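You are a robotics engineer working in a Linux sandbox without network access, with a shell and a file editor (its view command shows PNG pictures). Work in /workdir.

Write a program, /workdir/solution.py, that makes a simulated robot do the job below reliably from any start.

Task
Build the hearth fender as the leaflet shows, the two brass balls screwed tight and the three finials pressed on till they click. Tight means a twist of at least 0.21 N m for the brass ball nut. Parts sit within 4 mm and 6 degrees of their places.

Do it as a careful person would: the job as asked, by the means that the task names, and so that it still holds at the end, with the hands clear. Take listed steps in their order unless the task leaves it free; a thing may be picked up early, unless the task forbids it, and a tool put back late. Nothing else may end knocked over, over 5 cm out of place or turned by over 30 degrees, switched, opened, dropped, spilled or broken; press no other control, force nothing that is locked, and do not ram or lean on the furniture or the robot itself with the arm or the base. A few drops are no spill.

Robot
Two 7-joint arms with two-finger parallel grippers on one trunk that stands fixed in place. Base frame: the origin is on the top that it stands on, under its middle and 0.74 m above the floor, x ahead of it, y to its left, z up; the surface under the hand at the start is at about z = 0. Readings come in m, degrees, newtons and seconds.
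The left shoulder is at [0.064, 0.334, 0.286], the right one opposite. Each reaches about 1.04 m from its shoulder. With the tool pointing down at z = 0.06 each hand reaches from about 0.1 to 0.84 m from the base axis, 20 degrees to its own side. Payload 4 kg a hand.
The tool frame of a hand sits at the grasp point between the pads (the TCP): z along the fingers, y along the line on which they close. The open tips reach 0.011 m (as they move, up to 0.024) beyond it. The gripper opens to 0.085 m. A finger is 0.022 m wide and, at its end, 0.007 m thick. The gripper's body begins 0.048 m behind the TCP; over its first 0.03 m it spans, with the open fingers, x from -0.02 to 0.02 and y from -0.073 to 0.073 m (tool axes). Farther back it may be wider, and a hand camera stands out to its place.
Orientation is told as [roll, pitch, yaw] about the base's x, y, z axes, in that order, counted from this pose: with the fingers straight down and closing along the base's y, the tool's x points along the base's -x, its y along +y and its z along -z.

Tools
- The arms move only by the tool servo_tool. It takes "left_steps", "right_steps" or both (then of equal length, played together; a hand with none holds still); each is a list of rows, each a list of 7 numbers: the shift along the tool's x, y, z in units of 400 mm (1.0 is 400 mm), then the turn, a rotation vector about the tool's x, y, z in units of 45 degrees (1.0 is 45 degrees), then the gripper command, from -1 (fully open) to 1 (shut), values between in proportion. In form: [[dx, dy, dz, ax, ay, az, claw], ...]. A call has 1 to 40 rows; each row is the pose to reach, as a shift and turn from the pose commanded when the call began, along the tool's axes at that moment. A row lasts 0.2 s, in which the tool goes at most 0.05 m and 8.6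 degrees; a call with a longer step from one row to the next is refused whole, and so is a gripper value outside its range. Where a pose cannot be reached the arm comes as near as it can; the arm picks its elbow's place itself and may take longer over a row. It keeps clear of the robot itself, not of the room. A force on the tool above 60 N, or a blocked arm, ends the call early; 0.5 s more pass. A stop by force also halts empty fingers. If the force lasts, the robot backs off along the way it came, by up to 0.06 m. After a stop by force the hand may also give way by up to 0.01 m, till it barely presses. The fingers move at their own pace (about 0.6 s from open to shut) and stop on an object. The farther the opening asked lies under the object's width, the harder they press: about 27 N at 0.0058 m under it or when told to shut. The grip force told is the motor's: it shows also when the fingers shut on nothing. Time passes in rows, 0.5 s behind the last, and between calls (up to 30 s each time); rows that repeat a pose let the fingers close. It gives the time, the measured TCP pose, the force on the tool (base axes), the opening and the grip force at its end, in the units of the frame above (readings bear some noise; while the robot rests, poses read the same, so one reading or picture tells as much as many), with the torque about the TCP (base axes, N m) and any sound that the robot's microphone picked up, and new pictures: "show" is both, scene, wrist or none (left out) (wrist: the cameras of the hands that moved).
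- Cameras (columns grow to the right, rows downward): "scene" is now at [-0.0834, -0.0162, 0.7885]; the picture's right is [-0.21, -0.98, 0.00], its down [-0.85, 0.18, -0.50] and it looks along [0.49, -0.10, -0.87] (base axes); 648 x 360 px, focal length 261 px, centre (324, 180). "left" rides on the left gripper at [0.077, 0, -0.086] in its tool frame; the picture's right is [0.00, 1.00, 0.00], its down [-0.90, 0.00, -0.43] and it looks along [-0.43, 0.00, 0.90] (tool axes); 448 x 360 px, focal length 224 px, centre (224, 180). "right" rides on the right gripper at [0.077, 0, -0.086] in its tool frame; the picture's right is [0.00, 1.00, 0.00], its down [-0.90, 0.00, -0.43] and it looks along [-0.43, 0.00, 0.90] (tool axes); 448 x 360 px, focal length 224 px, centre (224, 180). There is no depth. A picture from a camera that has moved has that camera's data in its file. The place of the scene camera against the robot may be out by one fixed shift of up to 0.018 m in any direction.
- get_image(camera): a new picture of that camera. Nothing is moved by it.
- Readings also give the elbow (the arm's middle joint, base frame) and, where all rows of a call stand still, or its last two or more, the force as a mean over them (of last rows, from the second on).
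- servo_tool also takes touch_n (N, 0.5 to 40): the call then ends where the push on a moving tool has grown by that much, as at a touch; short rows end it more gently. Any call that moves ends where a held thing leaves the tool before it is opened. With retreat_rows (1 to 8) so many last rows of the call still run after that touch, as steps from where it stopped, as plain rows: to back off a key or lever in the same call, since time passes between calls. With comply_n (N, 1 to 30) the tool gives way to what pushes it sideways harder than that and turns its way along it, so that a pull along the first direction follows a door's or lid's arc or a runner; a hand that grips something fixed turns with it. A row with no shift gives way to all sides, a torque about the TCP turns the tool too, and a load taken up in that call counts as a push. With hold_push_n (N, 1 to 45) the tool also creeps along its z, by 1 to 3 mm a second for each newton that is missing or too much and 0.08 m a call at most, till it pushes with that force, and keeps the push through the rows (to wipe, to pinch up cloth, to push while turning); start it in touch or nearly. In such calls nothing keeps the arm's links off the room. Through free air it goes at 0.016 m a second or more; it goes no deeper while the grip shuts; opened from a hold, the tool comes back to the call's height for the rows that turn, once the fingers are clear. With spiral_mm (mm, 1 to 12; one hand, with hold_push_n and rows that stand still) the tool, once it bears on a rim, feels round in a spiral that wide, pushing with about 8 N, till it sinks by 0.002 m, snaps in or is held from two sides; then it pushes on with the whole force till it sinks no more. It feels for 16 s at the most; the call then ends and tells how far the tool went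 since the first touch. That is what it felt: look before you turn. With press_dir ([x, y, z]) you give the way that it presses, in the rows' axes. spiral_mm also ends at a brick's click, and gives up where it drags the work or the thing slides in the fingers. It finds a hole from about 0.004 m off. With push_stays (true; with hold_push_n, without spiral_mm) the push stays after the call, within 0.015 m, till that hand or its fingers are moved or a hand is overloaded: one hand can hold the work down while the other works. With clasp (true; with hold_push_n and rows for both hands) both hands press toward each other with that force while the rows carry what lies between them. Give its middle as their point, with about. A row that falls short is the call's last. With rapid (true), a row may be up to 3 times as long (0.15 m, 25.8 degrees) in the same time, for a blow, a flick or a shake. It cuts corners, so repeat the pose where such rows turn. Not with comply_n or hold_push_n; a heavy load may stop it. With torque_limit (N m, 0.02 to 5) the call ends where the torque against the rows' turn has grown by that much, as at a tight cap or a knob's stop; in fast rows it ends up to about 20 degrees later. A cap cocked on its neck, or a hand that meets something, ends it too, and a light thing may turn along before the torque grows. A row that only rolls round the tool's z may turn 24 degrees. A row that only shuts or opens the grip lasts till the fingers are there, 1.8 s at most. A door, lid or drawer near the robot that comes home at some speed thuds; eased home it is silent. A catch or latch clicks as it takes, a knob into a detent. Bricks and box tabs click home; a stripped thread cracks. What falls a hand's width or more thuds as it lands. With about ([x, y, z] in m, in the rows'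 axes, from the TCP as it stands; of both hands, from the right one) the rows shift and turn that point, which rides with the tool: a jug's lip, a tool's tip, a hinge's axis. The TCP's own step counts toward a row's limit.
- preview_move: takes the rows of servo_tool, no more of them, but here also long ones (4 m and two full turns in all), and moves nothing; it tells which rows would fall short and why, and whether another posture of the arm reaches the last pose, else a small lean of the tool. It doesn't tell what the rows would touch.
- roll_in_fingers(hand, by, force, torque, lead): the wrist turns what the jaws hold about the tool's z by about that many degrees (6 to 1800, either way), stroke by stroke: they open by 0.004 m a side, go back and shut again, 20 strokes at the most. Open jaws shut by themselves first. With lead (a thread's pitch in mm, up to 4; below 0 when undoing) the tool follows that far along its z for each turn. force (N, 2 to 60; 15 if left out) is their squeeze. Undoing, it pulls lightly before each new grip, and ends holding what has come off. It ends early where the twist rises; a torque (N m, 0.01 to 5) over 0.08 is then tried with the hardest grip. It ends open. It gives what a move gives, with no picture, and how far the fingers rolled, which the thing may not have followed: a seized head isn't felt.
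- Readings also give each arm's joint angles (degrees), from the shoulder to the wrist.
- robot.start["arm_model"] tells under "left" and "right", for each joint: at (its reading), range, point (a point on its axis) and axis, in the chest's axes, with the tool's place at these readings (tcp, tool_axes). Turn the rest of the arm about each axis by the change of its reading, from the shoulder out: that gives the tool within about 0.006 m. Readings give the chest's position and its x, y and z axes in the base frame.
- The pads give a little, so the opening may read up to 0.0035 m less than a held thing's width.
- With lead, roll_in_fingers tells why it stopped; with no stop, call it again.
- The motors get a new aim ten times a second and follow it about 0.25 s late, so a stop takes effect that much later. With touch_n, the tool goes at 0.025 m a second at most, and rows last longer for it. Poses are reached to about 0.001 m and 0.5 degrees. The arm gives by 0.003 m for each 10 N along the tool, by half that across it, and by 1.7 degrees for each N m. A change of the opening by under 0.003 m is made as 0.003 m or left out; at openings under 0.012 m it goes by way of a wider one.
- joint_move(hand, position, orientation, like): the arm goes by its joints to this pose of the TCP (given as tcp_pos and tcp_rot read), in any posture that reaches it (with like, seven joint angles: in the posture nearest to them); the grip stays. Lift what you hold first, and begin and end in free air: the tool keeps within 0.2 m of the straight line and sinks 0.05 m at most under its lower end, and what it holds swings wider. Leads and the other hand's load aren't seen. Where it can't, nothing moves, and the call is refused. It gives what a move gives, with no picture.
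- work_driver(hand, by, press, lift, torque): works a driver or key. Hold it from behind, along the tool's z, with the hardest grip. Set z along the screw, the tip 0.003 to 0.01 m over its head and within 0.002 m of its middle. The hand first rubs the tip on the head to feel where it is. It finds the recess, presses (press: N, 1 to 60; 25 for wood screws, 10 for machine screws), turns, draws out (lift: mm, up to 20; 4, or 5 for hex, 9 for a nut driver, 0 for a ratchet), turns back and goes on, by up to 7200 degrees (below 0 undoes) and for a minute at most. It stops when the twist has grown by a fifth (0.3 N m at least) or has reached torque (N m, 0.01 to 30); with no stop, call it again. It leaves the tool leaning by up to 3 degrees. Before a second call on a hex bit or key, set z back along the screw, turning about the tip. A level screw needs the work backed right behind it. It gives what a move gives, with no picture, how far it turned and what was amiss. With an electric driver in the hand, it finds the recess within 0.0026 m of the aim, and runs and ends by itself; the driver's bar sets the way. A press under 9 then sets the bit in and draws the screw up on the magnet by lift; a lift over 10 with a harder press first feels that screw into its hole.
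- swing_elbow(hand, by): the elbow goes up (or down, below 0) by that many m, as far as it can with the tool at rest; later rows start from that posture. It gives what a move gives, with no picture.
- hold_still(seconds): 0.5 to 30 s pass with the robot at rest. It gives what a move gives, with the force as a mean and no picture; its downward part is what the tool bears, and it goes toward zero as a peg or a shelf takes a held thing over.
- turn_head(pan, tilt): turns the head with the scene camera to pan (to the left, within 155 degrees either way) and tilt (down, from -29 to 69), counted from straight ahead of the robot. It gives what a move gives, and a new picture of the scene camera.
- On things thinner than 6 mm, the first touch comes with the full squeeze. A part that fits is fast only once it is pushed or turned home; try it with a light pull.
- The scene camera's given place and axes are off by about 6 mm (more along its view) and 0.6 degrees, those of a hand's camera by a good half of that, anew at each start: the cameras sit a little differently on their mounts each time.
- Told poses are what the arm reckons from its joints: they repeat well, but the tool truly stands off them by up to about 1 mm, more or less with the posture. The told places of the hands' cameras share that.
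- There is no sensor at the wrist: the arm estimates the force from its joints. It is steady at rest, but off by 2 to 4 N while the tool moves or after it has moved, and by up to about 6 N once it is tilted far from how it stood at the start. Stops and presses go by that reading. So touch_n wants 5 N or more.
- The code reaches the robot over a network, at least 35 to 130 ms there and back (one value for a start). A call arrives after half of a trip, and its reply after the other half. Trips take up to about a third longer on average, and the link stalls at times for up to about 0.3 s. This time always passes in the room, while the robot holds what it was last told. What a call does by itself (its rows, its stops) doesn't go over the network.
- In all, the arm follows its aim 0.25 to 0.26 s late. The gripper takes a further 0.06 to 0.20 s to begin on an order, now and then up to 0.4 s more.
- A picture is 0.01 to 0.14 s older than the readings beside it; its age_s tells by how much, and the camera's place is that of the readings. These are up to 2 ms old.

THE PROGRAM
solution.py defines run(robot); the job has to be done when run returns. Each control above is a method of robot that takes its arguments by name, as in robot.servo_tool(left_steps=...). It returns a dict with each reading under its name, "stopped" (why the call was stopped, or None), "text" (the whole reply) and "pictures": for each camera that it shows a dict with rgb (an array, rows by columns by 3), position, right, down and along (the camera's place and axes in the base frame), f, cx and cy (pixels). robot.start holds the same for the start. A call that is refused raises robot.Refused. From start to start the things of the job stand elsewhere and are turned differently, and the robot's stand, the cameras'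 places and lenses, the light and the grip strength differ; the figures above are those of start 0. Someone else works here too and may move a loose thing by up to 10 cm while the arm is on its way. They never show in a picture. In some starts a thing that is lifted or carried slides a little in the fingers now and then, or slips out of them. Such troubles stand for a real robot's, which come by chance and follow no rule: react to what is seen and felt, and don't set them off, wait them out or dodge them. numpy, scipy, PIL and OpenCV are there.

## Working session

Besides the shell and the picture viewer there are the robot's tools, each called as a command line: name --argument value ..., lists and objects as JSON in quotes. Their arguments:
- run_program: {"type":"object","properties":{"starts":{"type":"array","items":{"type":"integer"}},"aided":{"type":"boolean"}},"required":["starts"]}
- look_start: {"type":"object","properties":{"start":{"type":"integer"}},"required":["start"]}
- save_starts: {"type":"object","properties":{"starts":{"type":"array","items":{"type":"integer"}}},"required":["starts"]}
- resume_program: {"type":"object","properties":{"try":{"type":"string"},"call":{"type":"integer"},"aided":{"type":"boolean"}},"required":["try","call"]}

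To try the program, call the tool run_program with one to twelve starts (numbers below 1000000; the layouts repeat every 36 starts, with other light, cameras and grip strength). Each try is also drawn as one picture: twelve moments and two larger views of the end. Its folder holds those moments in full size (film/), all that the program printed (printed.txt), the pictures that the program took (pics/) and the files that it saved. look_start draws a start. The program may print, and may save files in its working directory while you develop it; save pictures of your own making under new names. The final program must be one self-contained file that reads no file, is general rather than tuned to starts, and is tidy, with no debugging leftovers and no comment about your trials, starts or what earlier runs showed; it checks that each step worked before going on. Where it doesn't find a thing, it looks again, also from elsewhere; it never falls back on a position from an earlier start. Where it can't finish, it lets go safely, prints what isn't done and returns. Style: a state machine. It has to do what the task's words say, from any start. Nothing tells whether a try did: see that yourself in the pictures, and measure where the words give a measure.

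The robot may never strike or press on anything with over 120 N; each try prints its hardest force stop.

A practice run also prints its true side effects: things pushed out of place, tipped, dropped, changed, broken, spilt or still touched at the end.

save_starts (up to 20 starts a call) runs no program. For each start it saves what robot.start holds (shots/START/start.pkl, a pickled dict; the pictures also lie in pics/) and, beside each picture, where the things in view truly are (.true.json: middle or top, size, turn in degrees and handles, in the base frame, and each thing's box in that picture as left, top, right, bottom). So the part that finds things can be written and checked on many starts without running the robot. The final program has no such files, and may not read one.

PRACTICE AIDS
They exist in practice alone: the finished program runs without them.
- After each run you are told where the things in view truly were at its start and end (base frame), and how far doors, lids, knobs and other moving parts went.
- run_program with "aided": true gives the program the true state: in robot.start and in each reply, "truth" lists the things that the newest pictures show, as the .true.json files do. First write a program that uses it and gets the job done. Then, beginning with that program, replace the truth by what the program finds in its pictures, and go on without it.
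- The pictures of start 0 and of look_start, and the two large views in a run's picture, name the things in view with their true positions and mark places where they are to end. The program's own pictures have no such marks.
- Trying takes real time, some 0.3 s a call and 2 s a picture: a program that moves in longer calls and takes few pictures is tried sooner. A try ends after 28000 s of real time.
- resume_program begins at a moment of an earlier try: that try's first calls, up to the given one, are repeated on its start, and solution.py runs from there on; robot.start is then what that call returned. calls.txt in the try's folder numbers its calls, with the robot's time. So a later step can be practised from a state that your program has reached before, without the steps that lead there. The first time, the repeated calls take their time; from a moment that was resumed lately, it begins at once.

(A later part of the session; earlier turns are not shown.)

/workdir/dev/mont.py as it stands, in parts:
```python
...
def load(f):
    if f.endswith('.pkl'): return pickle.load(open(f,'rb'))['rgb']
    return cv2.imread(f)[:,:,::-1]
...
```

```bash
cd /workdir && cat src/g_sight.py
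```

```text
# ----------------------------------------------------------------------------- looking

SKYLINE = Thing(Shape("all that may stand on the bench", None, [box((-1000, 1500), (-1500, 1500), (0, 265))]), np.eye(4))
SURVEY_HEIGHT, NEAR = 0.44, 0.25
IN_HAND = {"flat": freedom(3, 0.4, 3, 0.4, 4, 0.5), "round": freedom(2, 0.4, 2, 2, 4, 2)}


class Sight:
    """Takes the cameras where they are needed, and keeps the scene up to date by their pictures."""

    def __init__(self, link, arms):
        self.link, self.arms, self.scene = link, arms, None
        self.out, self.sweeps = set(arms), 0

    def park(self, arm, things=None):
        if arm in self.out:
            room = Room(arm, self.scene.things if things is None else things, self.scene, arm.other.q)
            if not arm.travel([PARKED], room):
                raise Setback(f"the {arm.side} arm finds no way up")
            self.out.discard(arm)

    def go(self, arm, postures, things):
        """Move one arm, with the other one parked. Tells whether there was a way."""
        self.park(arm.other, things)
        self.out.add(arm)
        return arm.travel(postures, Room(arm, things, self.scene))

    def picture(self, arm, hidden=()):
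        data = self.link.ask("get_image", camera=arm.side)["pictures"][arm.side]
        robot = arm.in_own_picture() + arm.other.body(arm.other.q) + [Thing(MAST, np.eye(4))]
        return Picture(data, arm.camera, robot + list(hidden), self.scene.bench)

    def find_bench(self):
        camera, pictures = Camera(), []
        robot = [Thing(MAST, np.eye(4))] + [part for arm in self.arms for part in arm.body(arm.q)]
        for pan in (-35, 25):
            pictures.append(Picture(self.link.call("turn_head", pan=pan, tilt=58)["pictures"]["scene"], camera, robot))
            camera.learn(pictures[-1])
        self.scene = Scene(Bench(pictures))

    def views(self, arms, target, count, distance=NEAR, high=False, taken=()):
        """Pictures of a point from different sides, or from above all things; the arm that is out goes first."""
        things, pictures = [SKYLINE] if high else self.scene.things, []
        for _ in range(count):
            poses = [picture.pose for picture in (*taken, *pictures)]
            options = [(cost + 2 * (arm not in self.out), k, arm, q) for arm in arms for k, (cost, q) in enumerate(
                viewpoints(arm, Room(arm, things, self.scene), target, distance, poses, high))]
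            for _, _, arm, q in sorted(options, key=lambda option: option[0])[:6]:
                if arm.load is None:
                    arm.set_fingers(FULL_GAP)
                if self.go(arm, [q], things):
                    pictures.append(self.picture(arm, [arm.held] if arm.load else []))
                    break
        return pictures

    def sweep(self):
        """Pictures of all of the bench that is in reach; each sweep takes them from other places."""
        bench, pictures = self.scene.bench, []
        offset = 0.618 * self.sweeps % 1
        rows = np.linspace(bench.low[1] + 0.2, bench.high[1] - 0.2, 3) + 0.1 * ((offset + 0.5) % 1 - 0.5)
        columns = np.arange(bench.low[0] + 0.15 - 0.12 * offset, bench.high[0] - 0.05, 0.25)
        points = [np.array([u, v]) @ bench.axes for k, u in enumerate(columns) for v in rows[::(-1) ** k]]
        points = [p for p in points if p[0] > -0.02 and np.hypot(p[0] - 0.1, p[1] * 1.15) < 0.93]
        self.sweeps += 1
        for arm in sorted(self.arms, key=lambda arm: arm not in self.out):
            for point in (p for p in points if (p[1] > 0) == (arm.side == "left")):
                for picture in self.views([arm], point, 1, SURVEY_HEIGHT, high=True):
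                    arm.camera.learn(picture)
                    pictures.append(picture)
        return pictures

    def calibrate(self, pictures, near):
        """Learn how the hands' cameras sit, from views of the base."""
        base, chosen = self.scene.base, []
        for arm in sorted(self.arms, key=lambda arm: arm not in self.out):
            views = best_views(base, [p for p in pictures if p.camera is arm.camera], 4)
            views = [p for p in views if p.shows(p.project(carry(base.pose, BASE.vertices))).mean() > 0.7]
            fresh = (self.views([arm], base.middle, 4) if near
                     else self.views([arm], base.middle, 2 - len(views), SURVEY_HEIGHT, True, views))
            for picture in fresh:
                arm.camera.learn(picture)
            pictures += fresh
            chosen += views + fresh
        adjust([base], chosen, ON_BENCH, (5 if near else 12) * MM, self.scene.without(base),
               cameras=[arm.camera for arm in self.arms])
        for picture in pictures:
            picture.develop()
        self.scene.put_fender(base.pose)

    def survey(self):
        """Look over the whole bench, and closer at all that is in doubt."""
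        scene, pictures = self.scene, self.sweep()
        first = not scene.of(BASE)
        if first:
            scene.search([BASE], pictures)
            if not scene.of(BASE):
                return
            self.calibrate(pictures, near=False)
        else:
            self.find_fender(pictures)
            scene.review(pictures)
        scene.search([*FIXTURES, *PARTS], pictures)
        scene.clutter = Clutter(pictures, scene.things)
        if first:
            self.calibrate(pictures, near=True)
        for rack in scene.of(RACK) if scene.loose(*BARS) or any(map(scene.missing, BARS)) else ():
            pictures += self.views(self.arms, rack.middle + 0.08 * EZ, 2, 0.3)
        inspected = []
        for _ in range(3):
            fresh = [part for part in scene.loose() if part not in inspected and scene.in_doubt(part)]
            if inspected and not fresh:
                break
            for part in fresh:
                pictures += self.views(self.arms, part.middle, 3 if part.shape in BARS else 2)
            scene.review(pictures)
            scene.search(PARTS, pictures)
            inspected += fresh + [scene.base]
        scene.clutter = Clutter(pictures, scene.things)

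    def look_around(self, place):
        """Bring the scene up to date around a place."""
        scene = self.scene
        place = place * (1, 1, 0)
        pictures = self.views(self.arms, place + 0.02 * EZ, 3, 0.33)
        if pictures:
            self.find_fender(pictures)
            scene.review(pictures)
            scene.search([RACK, RING_BLOCK, *PARTS], pictures, place - 0.25, place + 0.25)
            scene.clutter.carve(pictures)
            scene.clutter.leave_out(scene.things)

    def find_fender(self, pictures):
        """Follow the base if it has been moved."""
        scene = self.scene
        base, before = scene.base, scene.base.pose
        views = best_views(base, pictures, 4)
        if agreement(base, views, scene.things)[1] < 0.7:
            return
        if examine(base, views, scene.things, [ON_BENCH]) < SURE:
            others = scene.without(base, *scene.mounted)
            field = Field("iron", pictures, others, scene.bench, base.middle - 0.2, base.middle + 0.2)
            found = max([base] + discover(BASE, 1, field, pictures, others, scene.doubt), key=lambda t: t.score)
            base.pose = found.pose if found.score > SURE / 2 else before
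        scene.put_fender(base.pose @ turn(EZ, 180 * (base.pose[:3, 0] @ before[:3, 0] < 0)))

    def check_fender(self, slots):
        """Look at some slots from several sides, and give up the parts that do not sit in them."""
        scene = self.scene
        middle = np.mean([slot.part.middle for slot in slots], 0)
        pictures = self.views(self.arms, middle, 3, NEAR if len(slots) == 1 else 0.3)
        if not pictures:
            return True
        self.find_fender(pictures)
        astray = [slot for slot in slots if not scene.sits(slot, pictures)]
        for slot in astray:
            part, slot.part = slot.part, None
            if examine(part, pictures, scene.things, [ANY_WAY]) < SURE / 2:
                scene.things.remove(part)
        return not astray

    def step_aside(self, arm):
        """Shift the hand to where its camera sees the part in the fingers against the bare bench."""
        scene, load, room = self.scene, arm.load, Room(arm, self.scene.things, self.scene)
        alike = Obstacles([thing for thing in scene.things if thing.shape.tone == load.shape.tone])
        corners, options = carry(load.pose, scattered(load.shape.vertices, 30)), []
        for distance, azimuth in [(0, 0), *itertools.product((0.05, 0.1), range(0, 360, 45))]:
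            tool = shift(*distance * heading(azimuth)) @ arm.tool
            eye = carry(tool, CAMERA_MOUNT[:3, 3])
            rays = carry(tool, corners) - eye
            ground = eye + rays * eye[2] / np.maximum(-rays[:, 2:], 1e-3)
            blind = alike.hides(eye, ground, 0.012).any(0) | ~scene.bench.contains(ground)
            blind |= scene.clutter.clearance(ground[:, None], 0.0) < 0.015
            options.append((blind.mean() + 1.5 * distance, len(options), tool))
        for _, k, tool in sorted(options):
            way = line(arm.tool, tool, 0.02)
            q, reached = arm.chain.follow(arm.q[None], tool)
            if k == 0 or (room.around(arm.moving_spheres(), way).min() > 0.01 and reached[0]
                          and arm.link_clearance(q, room)[0] > 0.012 and arm.can_glide(tool)):
                return k and arm.glide(tool, rest=1)

    def watch_load(self, arm):
        """Fit the pose of the part in the fingers, which may have slid."""
        self.step_aside(arm)
        self.fit_load(arm, self.picture(arm))

    def fit_load(self, arm, picture):
        held, tool = arm.held, arm.tool
        adjust([held], [picture], freedom(0.3, 0.6, 0.3, 0.4, 0.2, 0.5), 2 * MM, self.scene.things, tool)
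        arm.load.pose = inverse(tool) @ held.pose

    def watch_fender(self, arm, picture, guides):
        """Fit the fender by the parts that guide the one in the fingers. Tells whether it is still there."""
        scene = self.scene
        start, others = guides[0].pose, scene.without(*guides) + [arm.held]
        base = scene.base.pose
        adjust(guides, [picture], freedom(3, 3, 0.3, 0.2, 0.2, 1.5), 3 * MM, others)
        worth, points = support(guides, picture, others)
        scene.put_fender(guides[0].pose @ inverse(start) @ base if worth > 0.35 else base)
        return worth > 0.3 or points < 60
```

```bash
cd /workdir && cat src/h_job.py
```

```text
# ----------------------------------------------------------------------------- the state machine

MOST_SETBACKS, MOST_STATES = 30, 600
HOME = {POST: 15, TWISTED: 15, KNUCKLED: 15, CHANNEL: 4, BRASS: 4, RING: 3.5, NUT: 10.5, FINIAL: 6}     # mm over the seat
PECKS = [(0, 0, 0), (1, 0, 0), (-1, 0, 0), (0, 1, 0), (0, -1, 0), (0, 0, 0.5), (0, 0, -0.5)]  # mm, mm, degrees
TWIST, PITCH_MM = 0.4, 1.25


class Job:
    """Each state does one thing, checks it, and returns the state that comes next."""

    def __init__(self, robot):
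        self.link = Link(robot)
        left, right = self.arms = Arm(self.link, "left"), Arm(self.link, "right")
        left.other, right.other = right, left
        self.sight = Sight(self.link, self.arms)
        self.move = self.put = self.twin = None
        self.failed = []            # reaches that did not work: (arm, tool pose)
        self.doubted = []           # parts that have just had a second look
        self.fruitless = 0          # surveys since the last part went in
        self.trouble = None         # where to look after a setback

    @property
    def scene(self):
        return self.sight.scene

    def run(self):
        state, setbacks = self.begin, 0
        for _ in range(MOST_STATES):
            try:
                state = state()
            except (Setback, self.link.refused) as setback:
                print(f"Setback: {setback}")
                setbacks += 1
                state = self.recover if self.scene and self.scene.of(BASE) else self.begin
            if state is None or setbacks > MOST_SETBACKS:
                break
        self.finish()

    # ---- finding things and choosing a move

    def begin(self):
        for arm in self.arms:
            self.sight.park(arm, [SKYLINE])
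        self.sight.find_bench()
        return self.survey

    def survey(self):
        self.fruitless += 1
        if self.fruitless > 4:
            return None
        self.failed.clear()
        self.sight.survey()
        if not self.scene.of(BASE):
            return self.survey
        x, y, _ = self.scene.base.middle
        self.link.call("turn_head", pan=float(np.degrees(np.arctan2(y, x + 0.1))), tilt=60)
        return self.choose

    def choose(self):
        """Find the next move of the leaflet's first unfinished step."""
        scene = self.scene
        open_slots = [slot for slot in scene.slots if slot.part is None]
        if not open_slots:
            return self.inspect
        slots = [slot for slot in open_slots if slot.step == open_slots[0].step]
        if any(slot.part for slot in scene.slots if slot.step > slots[0].step):
            return None
        if scene.loose(slots[0].shape):
            for margin in (3 * MM, 0.5 * MM):
                self.move = next(self.moves(slots, margin), None)
                if self.move:
                    return self.approach
        return self.survey

    def moves(self, slots, margin):
        """Moves that bring the job on: straight into a slot, to a better grip, or clearing the way."""
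        scene = self.scene

        def planner(part):
            return Planner(scene, self.arms, part, self.failed, margin)

        def out_of_the_way(parts):
            return filter(None, (planner(part).by_regrip(None) for part in parts if not scene.stands_in_rack(part)))

        for slot in slots:
            yield from out_of_the_way(blockers(Thing(slot.shape, scene.seat(slot)), slot.rise, scene.loose(), None))
            planners = [planner(part) for part in scene.loose(slot.shape)]
            free = [p for p in planners if not blockers(p.part, 0.05, scene.loose(), p.part)]
            yield from sorted(filter(None, (p.direct(slot) for p in free)), key=lambda move: move.cost)
            yield from filter(None, (p.by_regrip(slot) for p in free))
        for part in scene.loose(*(slot.shape for slot in slots)):
            outline = Obstacles([part])
            gaps = {other: outline.clearance(carry(other.pose[None], other.shape.spheres[:, :3]),
                                             other.shape.spheres[:, 3])[0]
                    for other in scene.loose() if other is not part}
            yield from out_of_the_way(sorted((other for other in gaps if gaps[other] < 0.035), key=gaps.get))

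    # ---- taking a part

    def approach(self):
        """Go before the part, and see from there whether it still lies as planned."""
        scene, move = self.scene, self.move
        arm, part, planned = move.arm, move.part, move.part.pose
        self.trouble = part.middle
        arm.set_fingers(move.pick.opening)
        if not (self.sight.go(arm, move.pick.postures, scene.things) and arm.glide(move.pick.poses[0], rest=1)
                and arm.can_glide(*move.pick.poses[1:])):
            self.failed.append((arm, move.pick.poses[1]))
            return self.choose
        picture = self.sight.picture(arm)
        play = freedom(4, 4, 0.3, 0.4, 0.4, 2) if scene.stands_in_rack(part) else freedom(8, 8, 0.3, 0.2, 0.2, 8)
        adjust([part], [picture], play, 4 * MM, scene.without(part))
        moved = np.linalg.norm(part.middle - carry(planned, part.shape.middle))
        if moved < 4 * MM and apart(part.pose, planned)[1] < 7 and support([part], picture, scene.things)[0] > 0.35:
            return self.grip
        part.pose = planned
        if part in self.doubted:
            return self.grip
        self.doubted.append(part)
        raise Setback(f"the {part.shape.name} is not where it was")

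    def grip(self):
        move = self.move
        arm, part, width = move.arm, move.part, move.hold.width
        tool = off_the_bench(part.pose @ move.grip, width)
        self.doubted.clear()
        arm.glide(tool @ shift(z=-0.045))
        arm.glide(tool, 0.005, rest=1, touch_n=10)
        if apart(arm.tool, tool)[0] > 3 * MM:
            self.failed.append((arm, tool))
            raise Setback(f"the fingers met something at the {part.shape.name}")
        if apart(arm.tool, tool)[0] > 0.7 * MM:
            arm.glide(tool, rest=1)
        offset = (inverse(arm.tool) @ tool)[:3, 3] * (1, 0, 1)
        arm.set_fingers(0)
        if not -4 * MM < arm.gap - width < 6 * MM:
            raise Setback(f"the fingers did not shut on the {part.shape.name}")
        arm.load = Thing(part.shape, shift(*offset) @ inverse(tool) @ part.pose)
        self.scene.things.remove(part)
        return self.lift

    def lift(self):
        move, arm = self.move, self.move.arm
        rise = move.pick.poses[2][2, 3] - move.pick.poses[1][2, 3]
        came_free = arm.glide(shift(z=rise) @ arm.tool, 0.005, rest=1, touch_n=18)
        self.check_grip()
        if not came_free:
            raise Setback(f"the {move.part.shape.name} does not come free")
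        return self.bring

    def check_grip(self):
        arm = self.move.arm
        if arm.gap < self.move.hold.width - 5 * MM:
            raise Setback(f"the {arm.load.shape.name} has slipped out")

    # ---- putting it in its place

    def bring(self):
        """Take the part over its goal, planning for the way in which it really sits in the fingers."""
        move, arm = self.move, self.move.arm
        for margin in (3 * MM, 0.5 * MM):
            planner = Planner(self.scene, [arm], arm.held, self.failed, margin)
            station = planner.seat(move.slot) if move.slot else planner.station(move.goal, False)
            found = station.leaving(arm, inverse(arm.load.pose), move.hold.width, 8)
            if found:
                break
        else:
            return self.put_aside
        _, self.put, self.twin = found
        move.goal = station.pose
        arrived = self.sight.go(arm, self.put.postures, self.scene.things) and arm.glide(self.put.poses[0], rest=1)
        self.check_grip()
        if not (arrived and arm.can_glide(*self.put.poses[1:])):
            self.failed.append((arm, self.put.poses[1]))
            return self.bring
        self.trouble = move.goal[:3, 3]
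        return self.align if move.slot else self.set_down

    def put_aside(self):
        """Choose a free place on the bench for the part in the fingers."""
        move, arm = self.move, self.move.arm
        planner = Planner(self.scene, [arm], arm.held, self.failed, MM)
        for at in itertools.chain.from_iterable(planner.resting_places(any_way=True)):
            if planner.station(at, False).leaving(arm, inverse(arm.load.pose), move.hold.width, 8):
                move.goal, move.slot = at, None
                return self.bring
        return None

    def over(self, height, peck=(0, 0, 0)):
        """The tool pose that holds the part so high over its goal."""
        move = self.move
        goal = self.scene.seat(move.slot) if move.slot else move.goal
        aside = self.scene.base.pose[:3, :2] @ peck[:2] * MM
        nudged = shift(*goal[:3, 3] + aside + height * EZ) @ turn(EZ, peck[2]) @ pose(goal[:3, :3])
        return nudged @ self.twin @ inverse(move.arm.load.pose)

    def height(self):
        """How far the part is over its goal."""
        return self.move.arm.tool[2, 3] - self.over(0)[2, 3]

    def look_at_load(self):
        """See how the part sits in the fingers, and come back over the goal. Tells whether the plan still holds."""
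        arm, planned, height = self.move.arm, self.over(0), self.height()
        self.sight.watch_load(arm)
        self.check_grip()
        return np.less(apart(planned, self.over(0)), (0.02, 8)).all() and arm.glide(self.over(height), rest=1)

    def look_at_fender(self):
        """Fit the fender under the part in the fingers. Tells whether the plan still holds."""
        scene, arm, planned = self.scene, self.move.arm, self.over(0)
        guides = [scene.base] if self.move.slot.shape in BARS else scene.mounted
        if not self.sight.watch_fender(arm, self.sight.picture(arm), guides):
            self.sight.find_fender(self.sight.views([arm], scene.base.middle, 3, 0.36))
            return False
        return np.less(apart(planned, self.over(0)), (0.01, 8)).all()

    def align(self):
        slot, arm = self.move.slot, self.move.arm
        if not (self.look_at_load() and self.look_at_fender()):
            return self.bring
        if slot.rise - slot.entry > 0.05:
            arm.glide(self.over(slot.rise))
            came_down = arm.glide(self.over(slot.entry + 0.015), rest=1, touch_n=10)
            self.check_grip()
            if not (came_down and self.look_at_fender()):
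                return self.withdraw
        return self.insert

    def insert(self):
        """Lower the part till it touches; where it stays high, feel for the way in, or try a little aside."""
        slot, arm = self.move.slot, self.move.arm
        home = HOME[slot.shape] * MM
        for attempt, peck in enumerate(PECKS if slot.shape in RAILS else PECKS[:1]):
            if attempt:
                arm.glide(shift(z=slot.entry + 0.008 - self.height()) @ arm.tool, 0.005, rest=1, touch_n=25)
            arm.glide(self.over(self.height(), peck))
            if arm.glide(self.over(slot.entry + 3 * MM, peck), 0.004, rest=1, touch_n=8):
                arm.glide(self.over(slot.entry + MM, peck), touch_n=8)
                arm.glide(self.over(-6 * MM, peck), 0.003, touch_n=8)
            if home < self.height() < slot.entry - 4 * MM:
                arm.press(14)
            if self.height() > home and slot.shape not in (*RAILS, RING):
                arm.press(10, 3, spiral_mm=4)
            self.check_grip()
            if self.height() < home:
                return {NUT: self.screw, FINIAL: self.click}.get(slot.shape, self.release)
        return self.withdraw

    def withdraw(self):
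        """Go up again for another try."""
        move, arm = self.move, self.move.arm
        arm.glide(shift(z=move.slot.rise - self.height()) @ arm.tool, touch_n=25)
        self.check_grip()
        move.tries += 1
        if move.tries > 2:
            raise Setback(f"the {move.slot.shape.name} does not go in")
        return self.bring

    def screw(self):
        """Turn the nut down till the twist rises."""
        arm = self.move.arm
        for _ in range(6):
            reply = self.link.call("roll_in_fingers", hand=arm.side, by=1080, force=30, torque=TWIST, lead=PITCH_MM)
            if "torque asked" in reply["text"] or self.height() < -4 * MM:
                break
        if "torque asked" not in reply["text"] or self.height() > 3 * MM:
            arm.set_fingers(0)
            raise Setback("the nut does not come tight on the rail")
        return self.release

    def click(self):
        """Press the finial on, harder and harder till it clicks."""
        self.link.sounds = ""
        for force in (18, 26, 34, 42):
            self.move.arm.press(force, 6)
            if "snap" in self.link.sounds or "click" in self.link.sounds:
                return self.release
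        raise Setback("the finial does not click")

    def set_down(self):
        arm = self.move.arm
        if not self.look_at_load():
            return self.bring
        arm.glide(self.over(-0.5 * MM), 0.004, rest=1, touch_n=7)
        self.check_grip()
        return self.release

    def release(self):
        scene, move, arm = self.scene, self.move, self.move.arm
        move.part.pose = move.goal @ self.twin
        arm.set_fingers(max(self.put.opening, arm.gap))
        arm.load = None
        if move.slot:
            scene.mount(move.slot, move.part)
        else:
            scene.things.append(move.part)
        if not arm.glide(arm.tool @ shift(z=-APPROACH), 0.01, rest=1, touch_n=15):
            raise Setback("the hand does not come clear")
        return self.verify

    def verify(self):
        """See that the part has stayed where it was let go."""
        scene, move = self.scene, self.move
        part, pictures = move.part, [self.sight.picture(move.arm)]
        pictures += self.sight.views([move.arm], part.middle, 1, taken=pictures)
        if not move.slot:
            if examine(part, pictures, scene.things, [ON_BENCH]) < SURE:
                self.sight.look_around(part.middle)
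        elif scene.sits(move.slot, pictures) or self.sight.check_fender([move.slot]):
            print(f"Step {move.slot.step}: a {part.shape.name} is in place")
            self.fruitless = 0
            self.failed.clear()
        else:
            raise Setback(f"the {part.shape.name} does not sit in its place")
        return self.choose

    def inspect(self):
        return None if self.sight.check_fender(self.scene.slots) else self.choose

    # ---- when things go wrong

    def recover(self):
        """Get the hand clear, set aside what it still holds, and look at the place of the trouble."""
        for arm in self.sight.out:
            if arm.load and arm.gap > self.move.hold.width - 5 * MM:
                rise = self.move.slot.rise - self.height() if self.move.slot and self.twin is not None else 0.03
                if arm.glide(shift(z=max(rise, 0.01)) @ arm.tool, 0.005, touch_n=25):
                    return self.put_aside
            if arm.load:
                self.trouble, arm.load = arm.tool[:3, 3], None
            arm.set_fingers(arm.gap + 0.01)
            arm.glide(arm.tool @ shift(z=-0.06 * (arm.tool[2, 3] < 0.3)), touch_n=15)
        if self.trouble is not None:
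            self.sight.look_around(self.trouble)
        return self.choose

    def finish(self):
        """Lay down what a hand still holds, take the arms away, and tell what is left undone."""
        for arm in self.arms:
            try:
                if arm.load:
                    arm.glide(shift(z=-arm.tool[2, 3]) @ arm.tool, 0.005, touch_n=8)
                    arm.set_fingers(arm.gap + 0.012)
                    arm.load = None
                    arm.glide(arm.tool @ shift(z=-APPROACH), touch_n=15)
                self.sight.park(arm, None if self.scene else [SKYLINE])
            except (Setback, self.link.refused) as setback:
                print(f"Setback: {setback}")
        undone = [slot for slot in (self.scene.slots if self.scene else fender_slots()) if slot.part is None]
        print("Not done: " + ", ".join(f"{slot.shape.name} (step {slot.step})" for slot in undone) if undone
              else "The fender is built.")


def run(robot):
    Job(robot).run()
```

```bash
cd /workdir && cat dev/rec.py dev/recs.py dev/x_aid.py dev/x_rec.py dev/build.py dev/t_survey.py dev/data.py dev/ov.py dev/slides.py; ls runs shots | head -100
```

```text
"""Development wrapper: records every call, logs states and fits, saves overlays."""
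import pickle,time,os,sys,traceback,gzip,json
import numpy as np, cv2
def wrap(G,robot,**opt):
    log=open('log.txt','w'); rec=open('rec.pkl','wb'); n=[0]; t0=time.time()
    def L(*a): print(*a,file=log,flush=True)
    def r3(v,k=4): return np.round(np.asarray(v,float),k).tolist()
    pickle.dump(robot.start,rec)
    Link=G['Link']; ask=Link.ask; state={}
    def ask2(self,control,**k):
        n[0]+=1
        try: r=ask(self,control,**k)
        except self.refused as e:
            L('  #%d'%n[0],control,'REFUSED',str(e)[:200]); pickle.dump((control,k,str(e)),rec); raise
        pickle.dump((control,k,dict(r)),rec); rec.flush()
        if r.get('truth'): state['truth']=r['truth']
        side=k.get('hand') or k.get('camera') or ('left' if 'left_steps' in k else 'right')
        ex=' / '.join(l for l in r['text'].split('\n') if not l.startswith(('left','right','time','chest','head','picture')))
        ex=ex.replace('the force on the tool changed by as much as was asked','TOUCH').replace("; the commanded pose now lies on the row's line, as far along as the tool got",'')[:200]
        if control=='get_image': L('  #%d pic'%n[0],side)
        elif side+'_tcp_pos' in r and control!='turn_head':
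            L('  #%d'%n[0],control[:5],side[0],'t%.0f'%r['time'],r[side+'_tcp_pos'],r[side+'_tcp_rot'],'F',r[side+'_contact_force'],'g',r[side+'_finger_gap'],{a:b for a,b in k.items() if a in('touch_n','hold_push_n','spiral_mm')} or '',ex)
        elif 'fall short' in r['text']: L('  #%d'%n[0],control,ex)
        return r
    Link.ask=ask2
    Pic=G['Picture']; init=Pic.__init__
    def init2(self,*a,**k): init(self,*a,**k); self.n=n[0]
    Pic.__init__=init2
    os.makedirs('ov',exist_ok=True); cv2.setNumThreads(1); G['print']=lambda *a:L('PRINT',*a)
    import tempfile,functools
    def spill(a):
        m=np.memmap(tempfile.TemporaryFile(dir='/tmp'),a.dtype,'w+',shape=a.shape); m[:]=a; return np.asarray(m)
    def spill_all(d):
        m=spill(np.stack(list(d.values()))); return dict(zip(d,m))
    for nm,how in(('colour',spill),('tones',spill_all)):
        prop=functools.cached_property(lambda self,f=getattr(Pic,nm).func,how=how:how(f(self))); prop.__set_name__(Pic,nm); setattr(Pic,nm,prop)
    def overlay(tag,p,things,others):
        im=cv2.resize(np.uint8(255*(p.rgb/255)**0.7),None,fx=2,fy=2,interpolation=cv2.INTER_CUBIC)
        for t in things:
            o=G['Outline'](t,p,G['Obstacles']([x for x in (*things,*others) if x is not t]))
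            for (u,v),k in zip((p.project(G['carry'](t.pose,o.points))+0.5)*2-0.5,o.outer):
                cv2.circle(im,(int(u*4),int(v*4)),2,(255,0,0) if k else (0,255,0),-1,shift=2)
        cv2.imwrite('ov/%04d_%s.jpg'%(p.n,tag),im[:,:,::-1])
    def terr(t):
        c=[np.array(x['centre']) for x in state.get('truth',[]) if t.shape.name in x['name']]
        return '' if not c else 'err '+str(r3(min((t.middle-x for x in c),key=np.linalg.norm)*1000,1))
    def desc(t): return '%s %s z%s %.2f'%(t.shape.name,r3(t.middle,3),r3(t.pose[:3,2],2),t.score)
    def delta(a,b): d=G['inverse'](a)@b; return '%s %s'%(r3(d[:3,3]*1000,1),r3(np.degrees(G['rotvec'](d[:3,:3])),1))
    Job,Sight,Scene=G['Job'],G['Sight'],G['Scene']
    def snapshot(job,name):
        s=job.scene
        if s and s.things:
            pickle.dump(dict(n=n[0],name=name,things=[(t.shape.name,t.pose,t.score) for t in s.things],slots=[s.things.index(x.part) if x.part else None for x in s.slots],
                clutter=np.float32(s.clutter.points),bench=(s.bench.axes,s.bench.low,s.bench.high,s.bench.wall),cams={a.side:(a.camera.error,a.camera.bench_colour()) for a in job.arms},out=[a.side for a in job.sight.out]),gzip.open('snap_%04d.pkl'%n[0],'wb',1))
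    for name in 'begin survey choose approach grip lift bring put_aside align insert withdraw screw click set_down release verify inspect recover'.split():
        def make(name,f):
            def g(self):
                L('==',name,'cpu %.0f real %.0f'%(time.process_time(),time.time()-t0))
                state['job']=self
                if time.time()-t0>opt.get('limit',2400) or state.get('setbacks',0)>opt.get('setbacks',8): raise TimeoutError('dev limit')
                if name=='choose':
                    snapshot(self,name)
                    if opt.get('stop') and opt['stop'](self): return None
                if name=='approach': planned=self.move.part.pose
                try: r=f(self)
                except G['Setback'] as e: L('!! SETBACK',e); state['setbacks']=state.get('setbacks',0)+1; raise
                finally:
                    if name=='approach' and 'pic' in state:
                        t=self.move.part; p=state.pop('pic'); overlay('pre',p,[t],self.scene.things)
                        L('  pre',desc(t),'support',r3(G['support']([t],p,self.scene.things),2),'moved',delta(planned,t.pose),terr(t),r3(list(G['kind_evidence'](t,[p],self.scene.without(t,*self.scene.of(G['RACK']))).values()),2) if t.shape in G['BARS'] else '')
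                if name in('survey','recover') and self.scene:
                    for t in self.scene.things: L('   ',desc(t))
                    L('    clutter',len(self.scene.clutter.points),'cams',[delta(np.eye(4),a.camera.error) for a in self.arms])
                if name=='choose' and r==self.approach:
                    m=self.move; L('  move',desc(m.part),m.arm.side,'to',('slot %d'%self.scene.slots.index(m.slot)) if m.slot else r3(m.goal[:3,3],3),'cost %.1f'%m.cost,'grip',r3(m.grip[:3,3],3),'lean %.0f'%G['angle'](m.pick.poses[1][:3,2],[0,0,-1]),'open',m.pick.opening)
                    state.pop('pic',None)
                if name=='bring' and self.put: L('  put lean %.0f cost %.1f'%(G['angle'](self.put.poses[1][:3,2],[0,0,-1]),self.put.cost))
                if name in('insert','click','screw') and self.move.arm.load: L('  height %.1f'%(self.height()*1000))
                return r
            return g
        if hasattr(Job,name): setattr(Job,name,make(name,getattr(Job,name)))
    def patch(cls,name):
        def deco(g):
            f=getattr(cls,name); setattr(cls,name,lambda self,*a,**k:g(f,self,*a,**k))
        return deco
    @patch(Sight,'picture')
    def _(f,self,*a,**k): state['pic']=p=f(self,*a,**k); return p
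    def true_off(arm):
        h=arm.held; c=[x for x in state.get('truth',[]) if h.shape.name in x['name']]
        if not c: return None,None
        x=min(c,key=lambda x:np.linalg.norm(h.middle-x['centre']))
        if np.linalg.norm(h.middle-x['centre'])>0.06: return None,None
        return arm.tool[:3,:3].T@(x['centre']-h.middle),x
    def note(arm,tag):
        e,x=true_off(arm)
        if e is not None: L('  TRUE',tag,arm.load.shape.name,'in tool',r3(e*1000,1),'tilt',x['tilt'],'believed %.0f'%G['angle'](arm.held.pose[:3,2],[0,0,1]),'gap',arm.gap)
        return e
    def keep(kind,arm,p,**more):
        s=state['job'].scene
        pickle.dump(dict(kind=kind,n=p.n,side=arm.side,tool=arm.tool,gap=arm.gap,load=arm.load and (arm.load.shape.name,arm.load.pose),truth=state.get('truth'),
            things=[(t.shape.name,t.pose) for t in s.things],slots=[s.things.index(x.part) if x.part else None for x in s.slots],q=[a.q for a in state['job'].arms],
            error=arm.camera.error,colour=arm.camera.bench_colour(),**more),cases); cases.flush()
    cases=open('cases.pkl','wb')
    @patch(Sight,'fit_load')
    def _(f,self,arm,p):
        keep('load',arm,p); e=note(arm,'side')
        if opt.get('true_load') and e is not None and np.hypot(e[0],e[2])>0.004:
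            L('  AID: load corrected'); sh=arm.load.shape; mid=G['carry'](arm.load.pose,sh.middle); ax=arm.load.pose[:3,2]
            across=np.cross([0,1,0],ax); lever=mid@ax
            if sh in G['BARS'] and abs(lever)>0.02: arm.load.pose=G['shift'](*ax*(e@ax))@G['turn']([0,1,0],np.degrees(e@across/lever))@arm.load.pose
            else: arm.load.pose=G['shift'](e[0],0,e[2])@arm.load.pose
        a=arm.load.pose; s=f(self,arm,p); h=arm.held; overlay('load',p,[h],self.scene.things)
        L('  load','mid',r3((G['carry'](arm.load.pose,h.shape.middle)-G['carry'](a,h.shape.middle))*1000,1),'rot',r3(np.degrees(G['rotvec'](arm.load.pose[:3,:3]@a[:3,:3].T)),1),terr(h)); return s
    if opt.get('true_load'):
        for nm in('lift','release','screw','click'):
            def make2(nm,f):
                def g(self):
                    arm=self.move.arm; keep('before '+nm,arm,self.sight.picture(arm)); note(arm,'before '+nm); r=f(self)
                    if nm=='lift': keep('lifted',arm,self.sight.picture(arm)); note(arm,'lifted')
                    return r
                return g
            setattr(Job,nm,make2(nm,getattr(Job,nm)))
    @patch(Sight,'watch_fender')
    def _(f,self,arm,p,guides):
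        keep('fender',arm,p); note(arm,'over'); a=self.scene.base.pose; s=f(self,arm,p,guides); others=self.scene.without(*guides)+[arm.held]; overlay('fender',p,guides+[arm.held],others)
        L('  fender',s,r3(G['support'](guides,p,others),2),delta(a,self.scene.base.pose),terr(self.scene.base)); return s
    @patch(Scene,'sits')
    def _(f,self,slot,pics):
        s=f(self,slot,pics); overlay('sits',pics[-1],[slot.part],self.things); keep('sits',state['job'].arms[0],pics[0],pics=[p.n for p in pics],slot=self.slots.index(slot),errors=[a.camera.error for a in state['job'].arms],colours=[a.camera.bench_colour() for a in state['job'].arms])
        L('  sits',self.slots.index(slot),s,[r3(G['support']([slot.part],p,self.things),2) for p in pics],terr(slot.part)); return s
    try: Job(robot).run()
    except TimeoutError: L('DEV LIMIT'); print('dev limit')
    except Exception:
        L(traceback.format_exc()); print(traceback.format_exc()[-400:])
    import resource
    s=state['job'].scene; print('placed',sum(x.part is not None for x in s.slots) if s else 0,'setbacks',state.get('setbacks',0),end=' ')
    print('cpu %.0f real %.0f calls %d mem %d'%(time.process_time(),time.time()-t0,n[0],resource.getrusage(0).ru_maxrss/1024))
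import sys; sys.path[:0]=['/workdir/dev']
import pickle,glob,gzip
from core import *
def rundir(run): return sorted(glob.glob('/workdir/runs/%s*'%run))[0]
def calls(run):
    f=open(rundir(run)+'/rec.pkl','rb'); yield (0,'start',{},pickle.load(f)); n=0
    while True:
        try: c,k,r=pickle.load(f)
        except Exception: return
        n+=1; yield n,c,k,r
def tool_of(r,side):
    return pose(Rotation.from_euler("xyz",r[side+"_tcp_rot"],degrees=True).as_matrix()@TOOL_DOWN,r[side+"_tcp_pos"])
from mont import mont
from truth import thing_of,SH
SH['leaflet']=LEAFLET
class L0:
    def __init__(s,r): s.reply=r
class Run:
    """Recorded pictures of a run, rebuilt with the present code."""
    def __init__(s,run,upto=10**9):
        s.dir=rundir(run); s.raw={}; s.heads=[]; s.cams={k:Camera() for k in('left','right','scene')}; s.truth={}; s.replies={}; s.first=None
        for n,c,k,r in calls(run):
            if n>upto: break
            if isinstance(r,str): continue
            if n==0: s.link=L0(r); s.arms={k:Arm(s.link,k) for k in('left','right')}; s.arms['left'].other,s.arms['right'].other=s.arms['right'],s.arms['left']; last=r; s.first=r.get('truth')
            if 'left_tcp_pos' in r: last={a:b for a,b in r.items() if a!='pictures'}
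            if c=='turn_head': s.heads.append((last,r['pictures']['scene']))
            if c=='get_image': s.raw[n]=(k['camera'],last,r['pictures'][k['camera']]); s.truth[n]=r.get('truth')
        s.snaps=sorted(glob.glob(s.dir+'/snap*'))
    def head_pics(s):
        P=[]
        for reply,data in s.heads[:2]:
            s.link.reply=reply; p=Picture(data,s.cams['scene'],[Thing(MAST,np.eye(4))]+[x for a in s.arms.values() for x in a.body(a.q)]); p.camera.learn(p); P.append(p)
        return P
    def bench(s): return Bench(s.head_pics())
    def snap(s,k=0): return pickle.load(gzip.open(s.snaps[k]))
    def calibrated(s):
        for k,(e,c) in s.snap()['cams'].items(): s.cams[k].error=e
        return s
    def pic(s,n,learn=False):
        side,reply,data=s.raw[n]; s.link.reply=reply; a=s.arms[side]
        p=Picture(data,s.cams[side],a.in_own_picture()+a.other.body(a.other.q)+[Thing(MAST,np.eye(4))],s.bench); p.n=n; p.side=side
        if learn: p.camera.learn(p)
        return p
    def survey_pics(s):
        n0=s.snap()['n'] if s.snaps else 10**9
        P=[s.pic(n) for n in s.raw if n<=n0]
        for p in P:
            if p.eye[2]>0.42: p.camera.learn(p)
        return P
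    def true_things(s,upto=None):
        n0=upto or (s.snap()['n'] if s.snaps else 10**9); out={}
        for tr in [s.first]+[s.truth[n] for n in s.raw if n<=n0]:
            for t in tr or (): out[t['name'],tuple(np.round(t['centre'],2))]=t
        return list(out.values())
def overlay(p,things,sc=2,box=None,others=None,gamma=0.7):
    im=np.uint8(255*(p.rgb/255)**gamma); im=cv2.resize(im,None,fx=sc,fy=sc,interpolation=cv2.INTER_CUBIC)
    for t in things:
        o=Outline(t,p,Obstacles([x for x in (others or things) if x is not t]))
        for (u,v),k in zip((p.project(carry(t.pose,o.points))+0.5)*sc-0.5,o.outer):
            cv2.circle(im,(int(u*4),int(v*4)),2,(255,0,0) if k else (0,255,0),-1,shift=2)
    if box is not None:
        c=(p.project(np.array(box[0]))+.5)*sc; im=cv2.getRectSubPix(im,(box[1],box[2]),(float(round(c[0])),float(round(c[1]))))
    return im
def tone_image(p):
    t=p.tones; return np.uint8((np.dstack([t['wood']+t['brass'],t['brass']+0.35*t['bench'],t['iron']]).clip(0,1)*255)*(0.3+0.7*p.clear*(0.5+0.5*p.over_bench))[...,None])
def run(robot):
    import sys; sys.path.insert(0,'/workdir/dev')
    import rec
    rec.wrap(globals(),robot,true_load=True,limit=2300)
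def run(robot):
    import sys; sys.path.insert(0,'/workdir/dev')
    import rec
    rec.wrap(globals(),robot)
import glob,sys
parts=[open(f).read().rstrip()+'\n' for f in sorted(glob.glob('/workdir/src/*.py'))]
text='\n\n'.join(parts)
open('/workdir/dev/core.py','w').write(text)
for extra in sys.argv[1:]: text+='\n\n'+open(extra).read()
open('/workdir/solution.py','w').write(text)
import os; os.environ['OPENBLAS_NUM_THREADS']='1'
import sys,time; sys.path[:0]=['/workdir/dev']
from data import *
cv2.setNumThreads(1)
for run in map(int,sys.argv[1:]):
    d,pics,cams=load(run); t0=time.process_time(); W=pics[2:]
    sc=Scene(d['bench']); sc.search([BASE],W)
    ch=sum((best_views(sc.base,[p for p in W if p.camera is cams[k]],4) for k in('left','right')),[])
    adjust([sc.base],ch,ON_BENCH,0.012,cameras=[cams['left'],cams['right']])
    for p in W: p.develop()
    sc.search([*FIXTURES,*PARTS],W); out=[]
    for t in sc.things:
        tr=[np.array(x['centre']) for x in d['truth'] if t.shape.name in x['name']]
        e=1000*min(np.linalg.norm(t.middle-x) for x in tr) if tr else 999
        out.append('%s%d(%s)'%(t.shape.name.split()[-1][:3] if t.shape not in BARS else t.shape.name[:3],100*t.score,'%d'%e if e<30 else '%.2f,%.2f'%tuple(t.middle[:2])))
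    print(run,'cpu %.0f'%(time.process_time()-t0),[np.round(cams[k].error[:3,3]*1000,1).tolist() for k in('left','right')],' '.join(out),flush=True)
import sys; sys.path[:0]=['/workdir/dev']
import pickle,glob
from core import *
from mont import mont
class L0:
    def __init__(s,r): s.reply=r
def load(run):
    d=pickle.load(open(glob.glob(f'/workdir/runs/00[89]_start{run}/data.pkl')[0],'rb'))
    link=L0(d['start']); A=Arm(link,'left'),Arm(link,'right'); cams={k:Camera() for k in('left','right','scene')}; pics=[]
    for s in d['shots']:
        link.reply=s['reply']
        parts=[Thing(MAST,np.eye(4))]
        for a in A: parts+=a.in_own_picture() if a.side==s['cam'] else a.body(a.q)
        if len(pics)==2: d['bench']=Bench(pics)
        p=Picture(s['pic'],cams[s['cam']],parts,d.get('bench')); p.camera.learn(p); p.name=s['cam']; pics.append(p)
    return d,pics,cams
def grey(v,lo,hi): return np.dstack([np.uint8(255*ramp(v,lo,hi))]*3)
from truth import thing_of
def overlay(p,things,sc=3,box=None,others=None,gamma=0.6):
    im=np.uint8(255*(p.rgb/255)**gamma); im=cv2.resize(im,None,fx=sc,fy=sc,interpolation=cv2.INTER_CUBIC)
    for t in things:
        o=Outline(t,p,Obstacles([x for x in (others or things) if x is not t]))
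        for (u,v),k in zip((p.project(carry(t.pose,o.points))+0.5)*sc-0.5,o.outer):
            cv2.circle(im,(int(u*4),int(v*4)),3,(255,0,0) if k else (0,255,0),-1,shift=2)
    if box is not None:
        c=(p.project(box[0])+.5)*sc; im=cv2.getRectSubPix(im,(box[1],box[2]),(float(round(c[0])),float(round(c[1]))))
    return im
def views(t,pics,n=4):
    v=[]
    for p in pics:
        if p.name=='scene': continue
        s=p.shows(p.project(carry(t.pose,t.shape.vertices))).mean()
        if s>0.6: v.append((np.linalg.norm(t.middle-p.eye)/s,len(v),p))
    return [x[2] for x in sorted(v)[:n]]
import sys,glob,cv2,numpy as np
# usage: ov.py run cols scale [x0 y0 x1 y1] -- names
a=sys.argv; k=a.index('--'); run=glob.glob('/workdir/runs/%s*'%a[1])[0]; cols=int(a[2]); sc=float(a[3]); crop=list(map(int,a[4:k]))
T=[]
for n in a[k+1:]:
    for f in sorted(glob.glob(run+'/ov/%s*.jpg'%n)):
        im=cv2.imread(f)
        if crop: im=im[crop[1]:crop[3],crop[0]:crop[2]]
        im=cv2.resize(im,None,fx=sc,fy=sc,interpolation=cv2.INTER_AREA if sc<1 else cv2.INTER_CUBIC); cv2.putText(im,f.split('/')[-1][:-4],(4,16),0,0.55,(0,255,255),2); T.append(im)
h,w=T[0].shape[:2]; W=np.zeros((h*-(-len(T)//cols),w*cols,3),np.uint8)
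for i,t in enumerate(T): W[i//cols*h:i//cols*h+h,i%cols*w:i%cols*w+w]=t
cv2.imwrite('/tmp/a.png',W)
import sys,glob,re,numpy as np
for d in sorted(glob.glob('/workdir/runs/%s*'%sys.argv[1])):
    seq=[]
    def flush():
        if len(seq)>1:
            e=np.array([s[2] for s in seq]); t=np.array([s[3]-s[4] for s in seq])
            if np.abs(e-e[0]).max()>float(sys.argv[2]) or np.abs(t).max()>3.5:
                print(d[-6:],seq[0][1][:9],' | '.join('%s %.0f,%.0f,%.0f t%+.0f'%(s[0][-6:],*s[2],s[3]-s[4]) for s in seq))
        seq.clear()
    for l in open(d+'/log.txt'):
        m=re.match(r'  TRUE (before \w+|\w+) (.*) in tool (\[.*\]) tilt (\S+) believed (\S+)',l)
        if m:
            if m[1]=='before lift': flush()
            b=float(m[5]); t=float(m[4])
            if 'ring' in m[2]: t=b=0
            if 'brass rail' in m[2] and b>90: b=180-b
            seq.append((m[1],m[2],eval(m[3]),t,b))
    flush()
runs:
003_start17
004_start0
005_start4
006_start3
006_start8
007_start34
008_start0
008_start13
008_start5
009_start17
009_start19
009_start21
009_start23
009_start26
009_start28
009_start29
009_start30
009_start32
009_start33
009_start6
009_start9
010_start0
011_start0
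012_start0
013_start0
014_start0
015_start0
015_start1
015_start10
015_start11
015_start12
015_start2
015_start3
015_start4
015_start7
015_start8

shots:
0
1
10
11
12
13
14
15
16
17
18
19
2
20
21
22
23
24
25
26
27
28
29
3
30
31
32
33
34
35
4
5
6
7
8
9
```

View /workdir/start0/pics/000_scene.png

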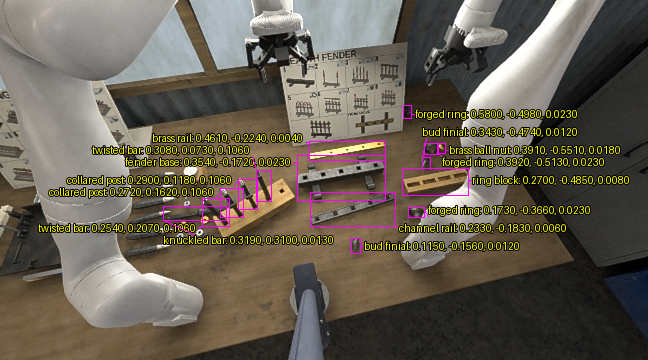

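```bash
cd /workdir && cat dev/mont.py dev/truth.py /tmp/w/v1.py /tmp/w/b.py; ls shots/8 shots/8/pics; python3 -c "
import json
t=json.load(open('shots/8/pics/'+[f for f in __import__('os').listdir('shots/8/pics') if 'scene.true' in f][0]))
print(json.dumps(t)[:1500])"
```

```text
import sys,pickle,cv2,numpy as np
def load(f):
    if f.endswith('.pkl'): return pickle.load(open(f,'rb'))['rgb']
    return cv2.imread(f)[:,:,::-1]
def mont(ims,cols,sc,out='/tmp/a.png',gamma=0.7,names=None,rot=True):
    T=[]
    for i,im in enumerate(ims):
        if rot: im=im[::-1,::-1]
        im=(255*(im/255.)**gamma).astype(np.uint8)
        im=cv2.resize(im,None,fx=sc,fy=sc,interpolation=cv2.INTER_CUBIC)
        if names: cv2.putText(im,names[i],(5,18),0,0.6,(255,255,0),2)
        T.append(im)
    h=max(t.shape[0] for t in T); w=max(t.shape[1] for t in T)
    W=np.zeros((h*((len(T)+cols-1)//cols),w*cols,3),np.uint8)
    for i,t in enumerate(T): W[i//cols*h:i//cols*h+t.shape[0],i%cols*w:i%cols*w+t.shape[1]]=t
    cv2.imwrite(out,W[:,:,::-1])
if __name__=='__main__':
    fs=sys.argv[3:]
    mont([load(f) for f in fs],int(sys.argv[1]),float(sys.argv[2]),names=[f.split('/')[-1][:-4] for f in fs])
from core import *
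SH={s.name:s for s in (BASE,POST,TWISTED,KNUCKLED,CHANNEL,BRASS,RING,NUT,FINIAL,RACK,RING_BLOCK)}
def thing_of(t):
    n=t['name']; c=np.array(t['centre'],float); yaw=t['yaw']; tilt=t['tilt']
    if n=='fender leaflet':
        p=shift(c[0],c[1],0)@turn(EZ,yaw)@shift(y=-0.0965); return Thing(LEAFLET,p)
    if n not in SH:
        s=np.array(t['size'])/2/MM
        return Thing(Shape(n,None,[box((-s[0],s[0]),(-s[1],s[1]),(-s[2],s[2]))]),shift(*c)@turn(EZ,yaw))
    sh=SH[n]; R=turn(EZ,yaw)
    if sh is RING: R=R@turn(EX,90) if t['foot_top_z'][1]>0.03 else R
    elif sh is FINIAL and tilt>30: R=turn(EZ,yaw+180)@turn(EY,tilt)
    elif sh in BARS and tilt>30: R=turn(EZ,yaw-90)@turn(EY,tilt)
    return Thing(sh,shift(*c)@R@shift(*-sh.middle))
import sys; sys.path[:0]=['/workdir/dev']
from recs import *
ims=[]
for run in sys.argv[1:]:
    R=Run(run,140); P=R.head_pics(); b=Bench(P)
    for p in P[:1]:
        im=p.rgb.copy(); poly=p.polygon(carry(b.top.pose,b.top.shape.vertices[4:])); cv2.polylines(im,[np.int32(poly)],True,(255,0,0),1); ims.append(im)
    ims+=[tone_image(p) for p in P]
mont(ims,3,0.6,rot=False)
import sys; sys.path[:0]=['/workdir/dev']
from recs import *
for d in sorted(glob.glob('/workdir/runs/015*')):
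    s=pickle.load(gzip.open(sorted(glob.glob(d+'/snap*'))[0])); ax,lo,hi,wall=s['bench']
    print(d[-7:],ax[1].round(3),lo.round(3),hi.round(3),round(wall[3],3),[(np.round((p[:3,3]+0.193*p[:3,1])@ax[1],3),round(sc,2)) for n,p,sc in s['things'] if n=='leaflet'],[ (np.round(s['cams'][k][0][:3,3]*1000,1).tolist()) for k in s['cams']])
shots/8:
pics
start.pkl

shots/8/pics:
000_left.json
000_left.png
000_left.true.json
000_right.json
000_right.png
000_right.true.json
000_scene.json
000_scene.png
000_scene.true.json
{"time_s": 0.0, "things": [{"name": "fender base", "centre": [0.518, -0.029, 0.023], "size": [0.29, 0.138, 0.046], "yaw": -178.0, "tilt": 0, "foot_top_z": [0.0, 0.046], "box": [327, 138, 361, 198]}, {"name": "collared post", "centre": [0.858, -0.016, 0.106], "size": [0.022, 0.022, 0.196], "yaw": -180.0, "tilt": 0, "foot_top_z": [0.008, 0.204], "box": [344, 80, 349, 99]}, {"name": "twisted bar", "centre": [0.906, -0.016, 0.106], "size": [0.015, 0.015, 0.197], "yaw": -180.0, "tilt": 0, "foot_top_z": [0.008, 0.205]}, {"name": "knuckled bar", "centre": [0.765, 0.186, 0.013], "size": [0.03, 0.03, 0.197], "yaw": 69.0, "tilt": 95, "foot_top_z": [-0.011, 0.037], "box": [291, 114, 312, 137]}, {"name": "twisted bar", "centre": [0.762, -0.016, 0.106], "size": [0.015, 0.015, 0.197], "yaw": -180.0, "tilt": 0, "foot_top_z": [0.008, 0.205], "box": [343, 93, 348, 125]}, {"name": "collared post", "centre": [0.81, -0.016, 0.106], "size": [0.022, 0.022, 0.196], "yaw": -180.0, "tilt": 0, "foot_top_z": [0.008, 0.204]}, {"name": "channel rail", "centre": [0.609, 0.112, 0.006], "size": [0.28, 0.026, 0.012], "yaw": 171.0, "tilt": 0, "foot_top_z": [0.0, 0.012], "box": [302, 128, 324, 176]}, {"name": "brass rail", "centre": [0.528, -0.162, 0.004], "size": [0.28, 0.024, 0.008], "yaw": 178.0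, "tilt": 0, "foot_top_z": [0.0, 0.008], "box": [372, 145, 378, 199]}, {"name": "forged ring", "centre": [0.184, 0.193, 0.023], "size": [0.047, 0.012, 0.046], "yaw": -125.0, "tilt": 0, "foot_top_z": [0.0, 0.046], "bo
```

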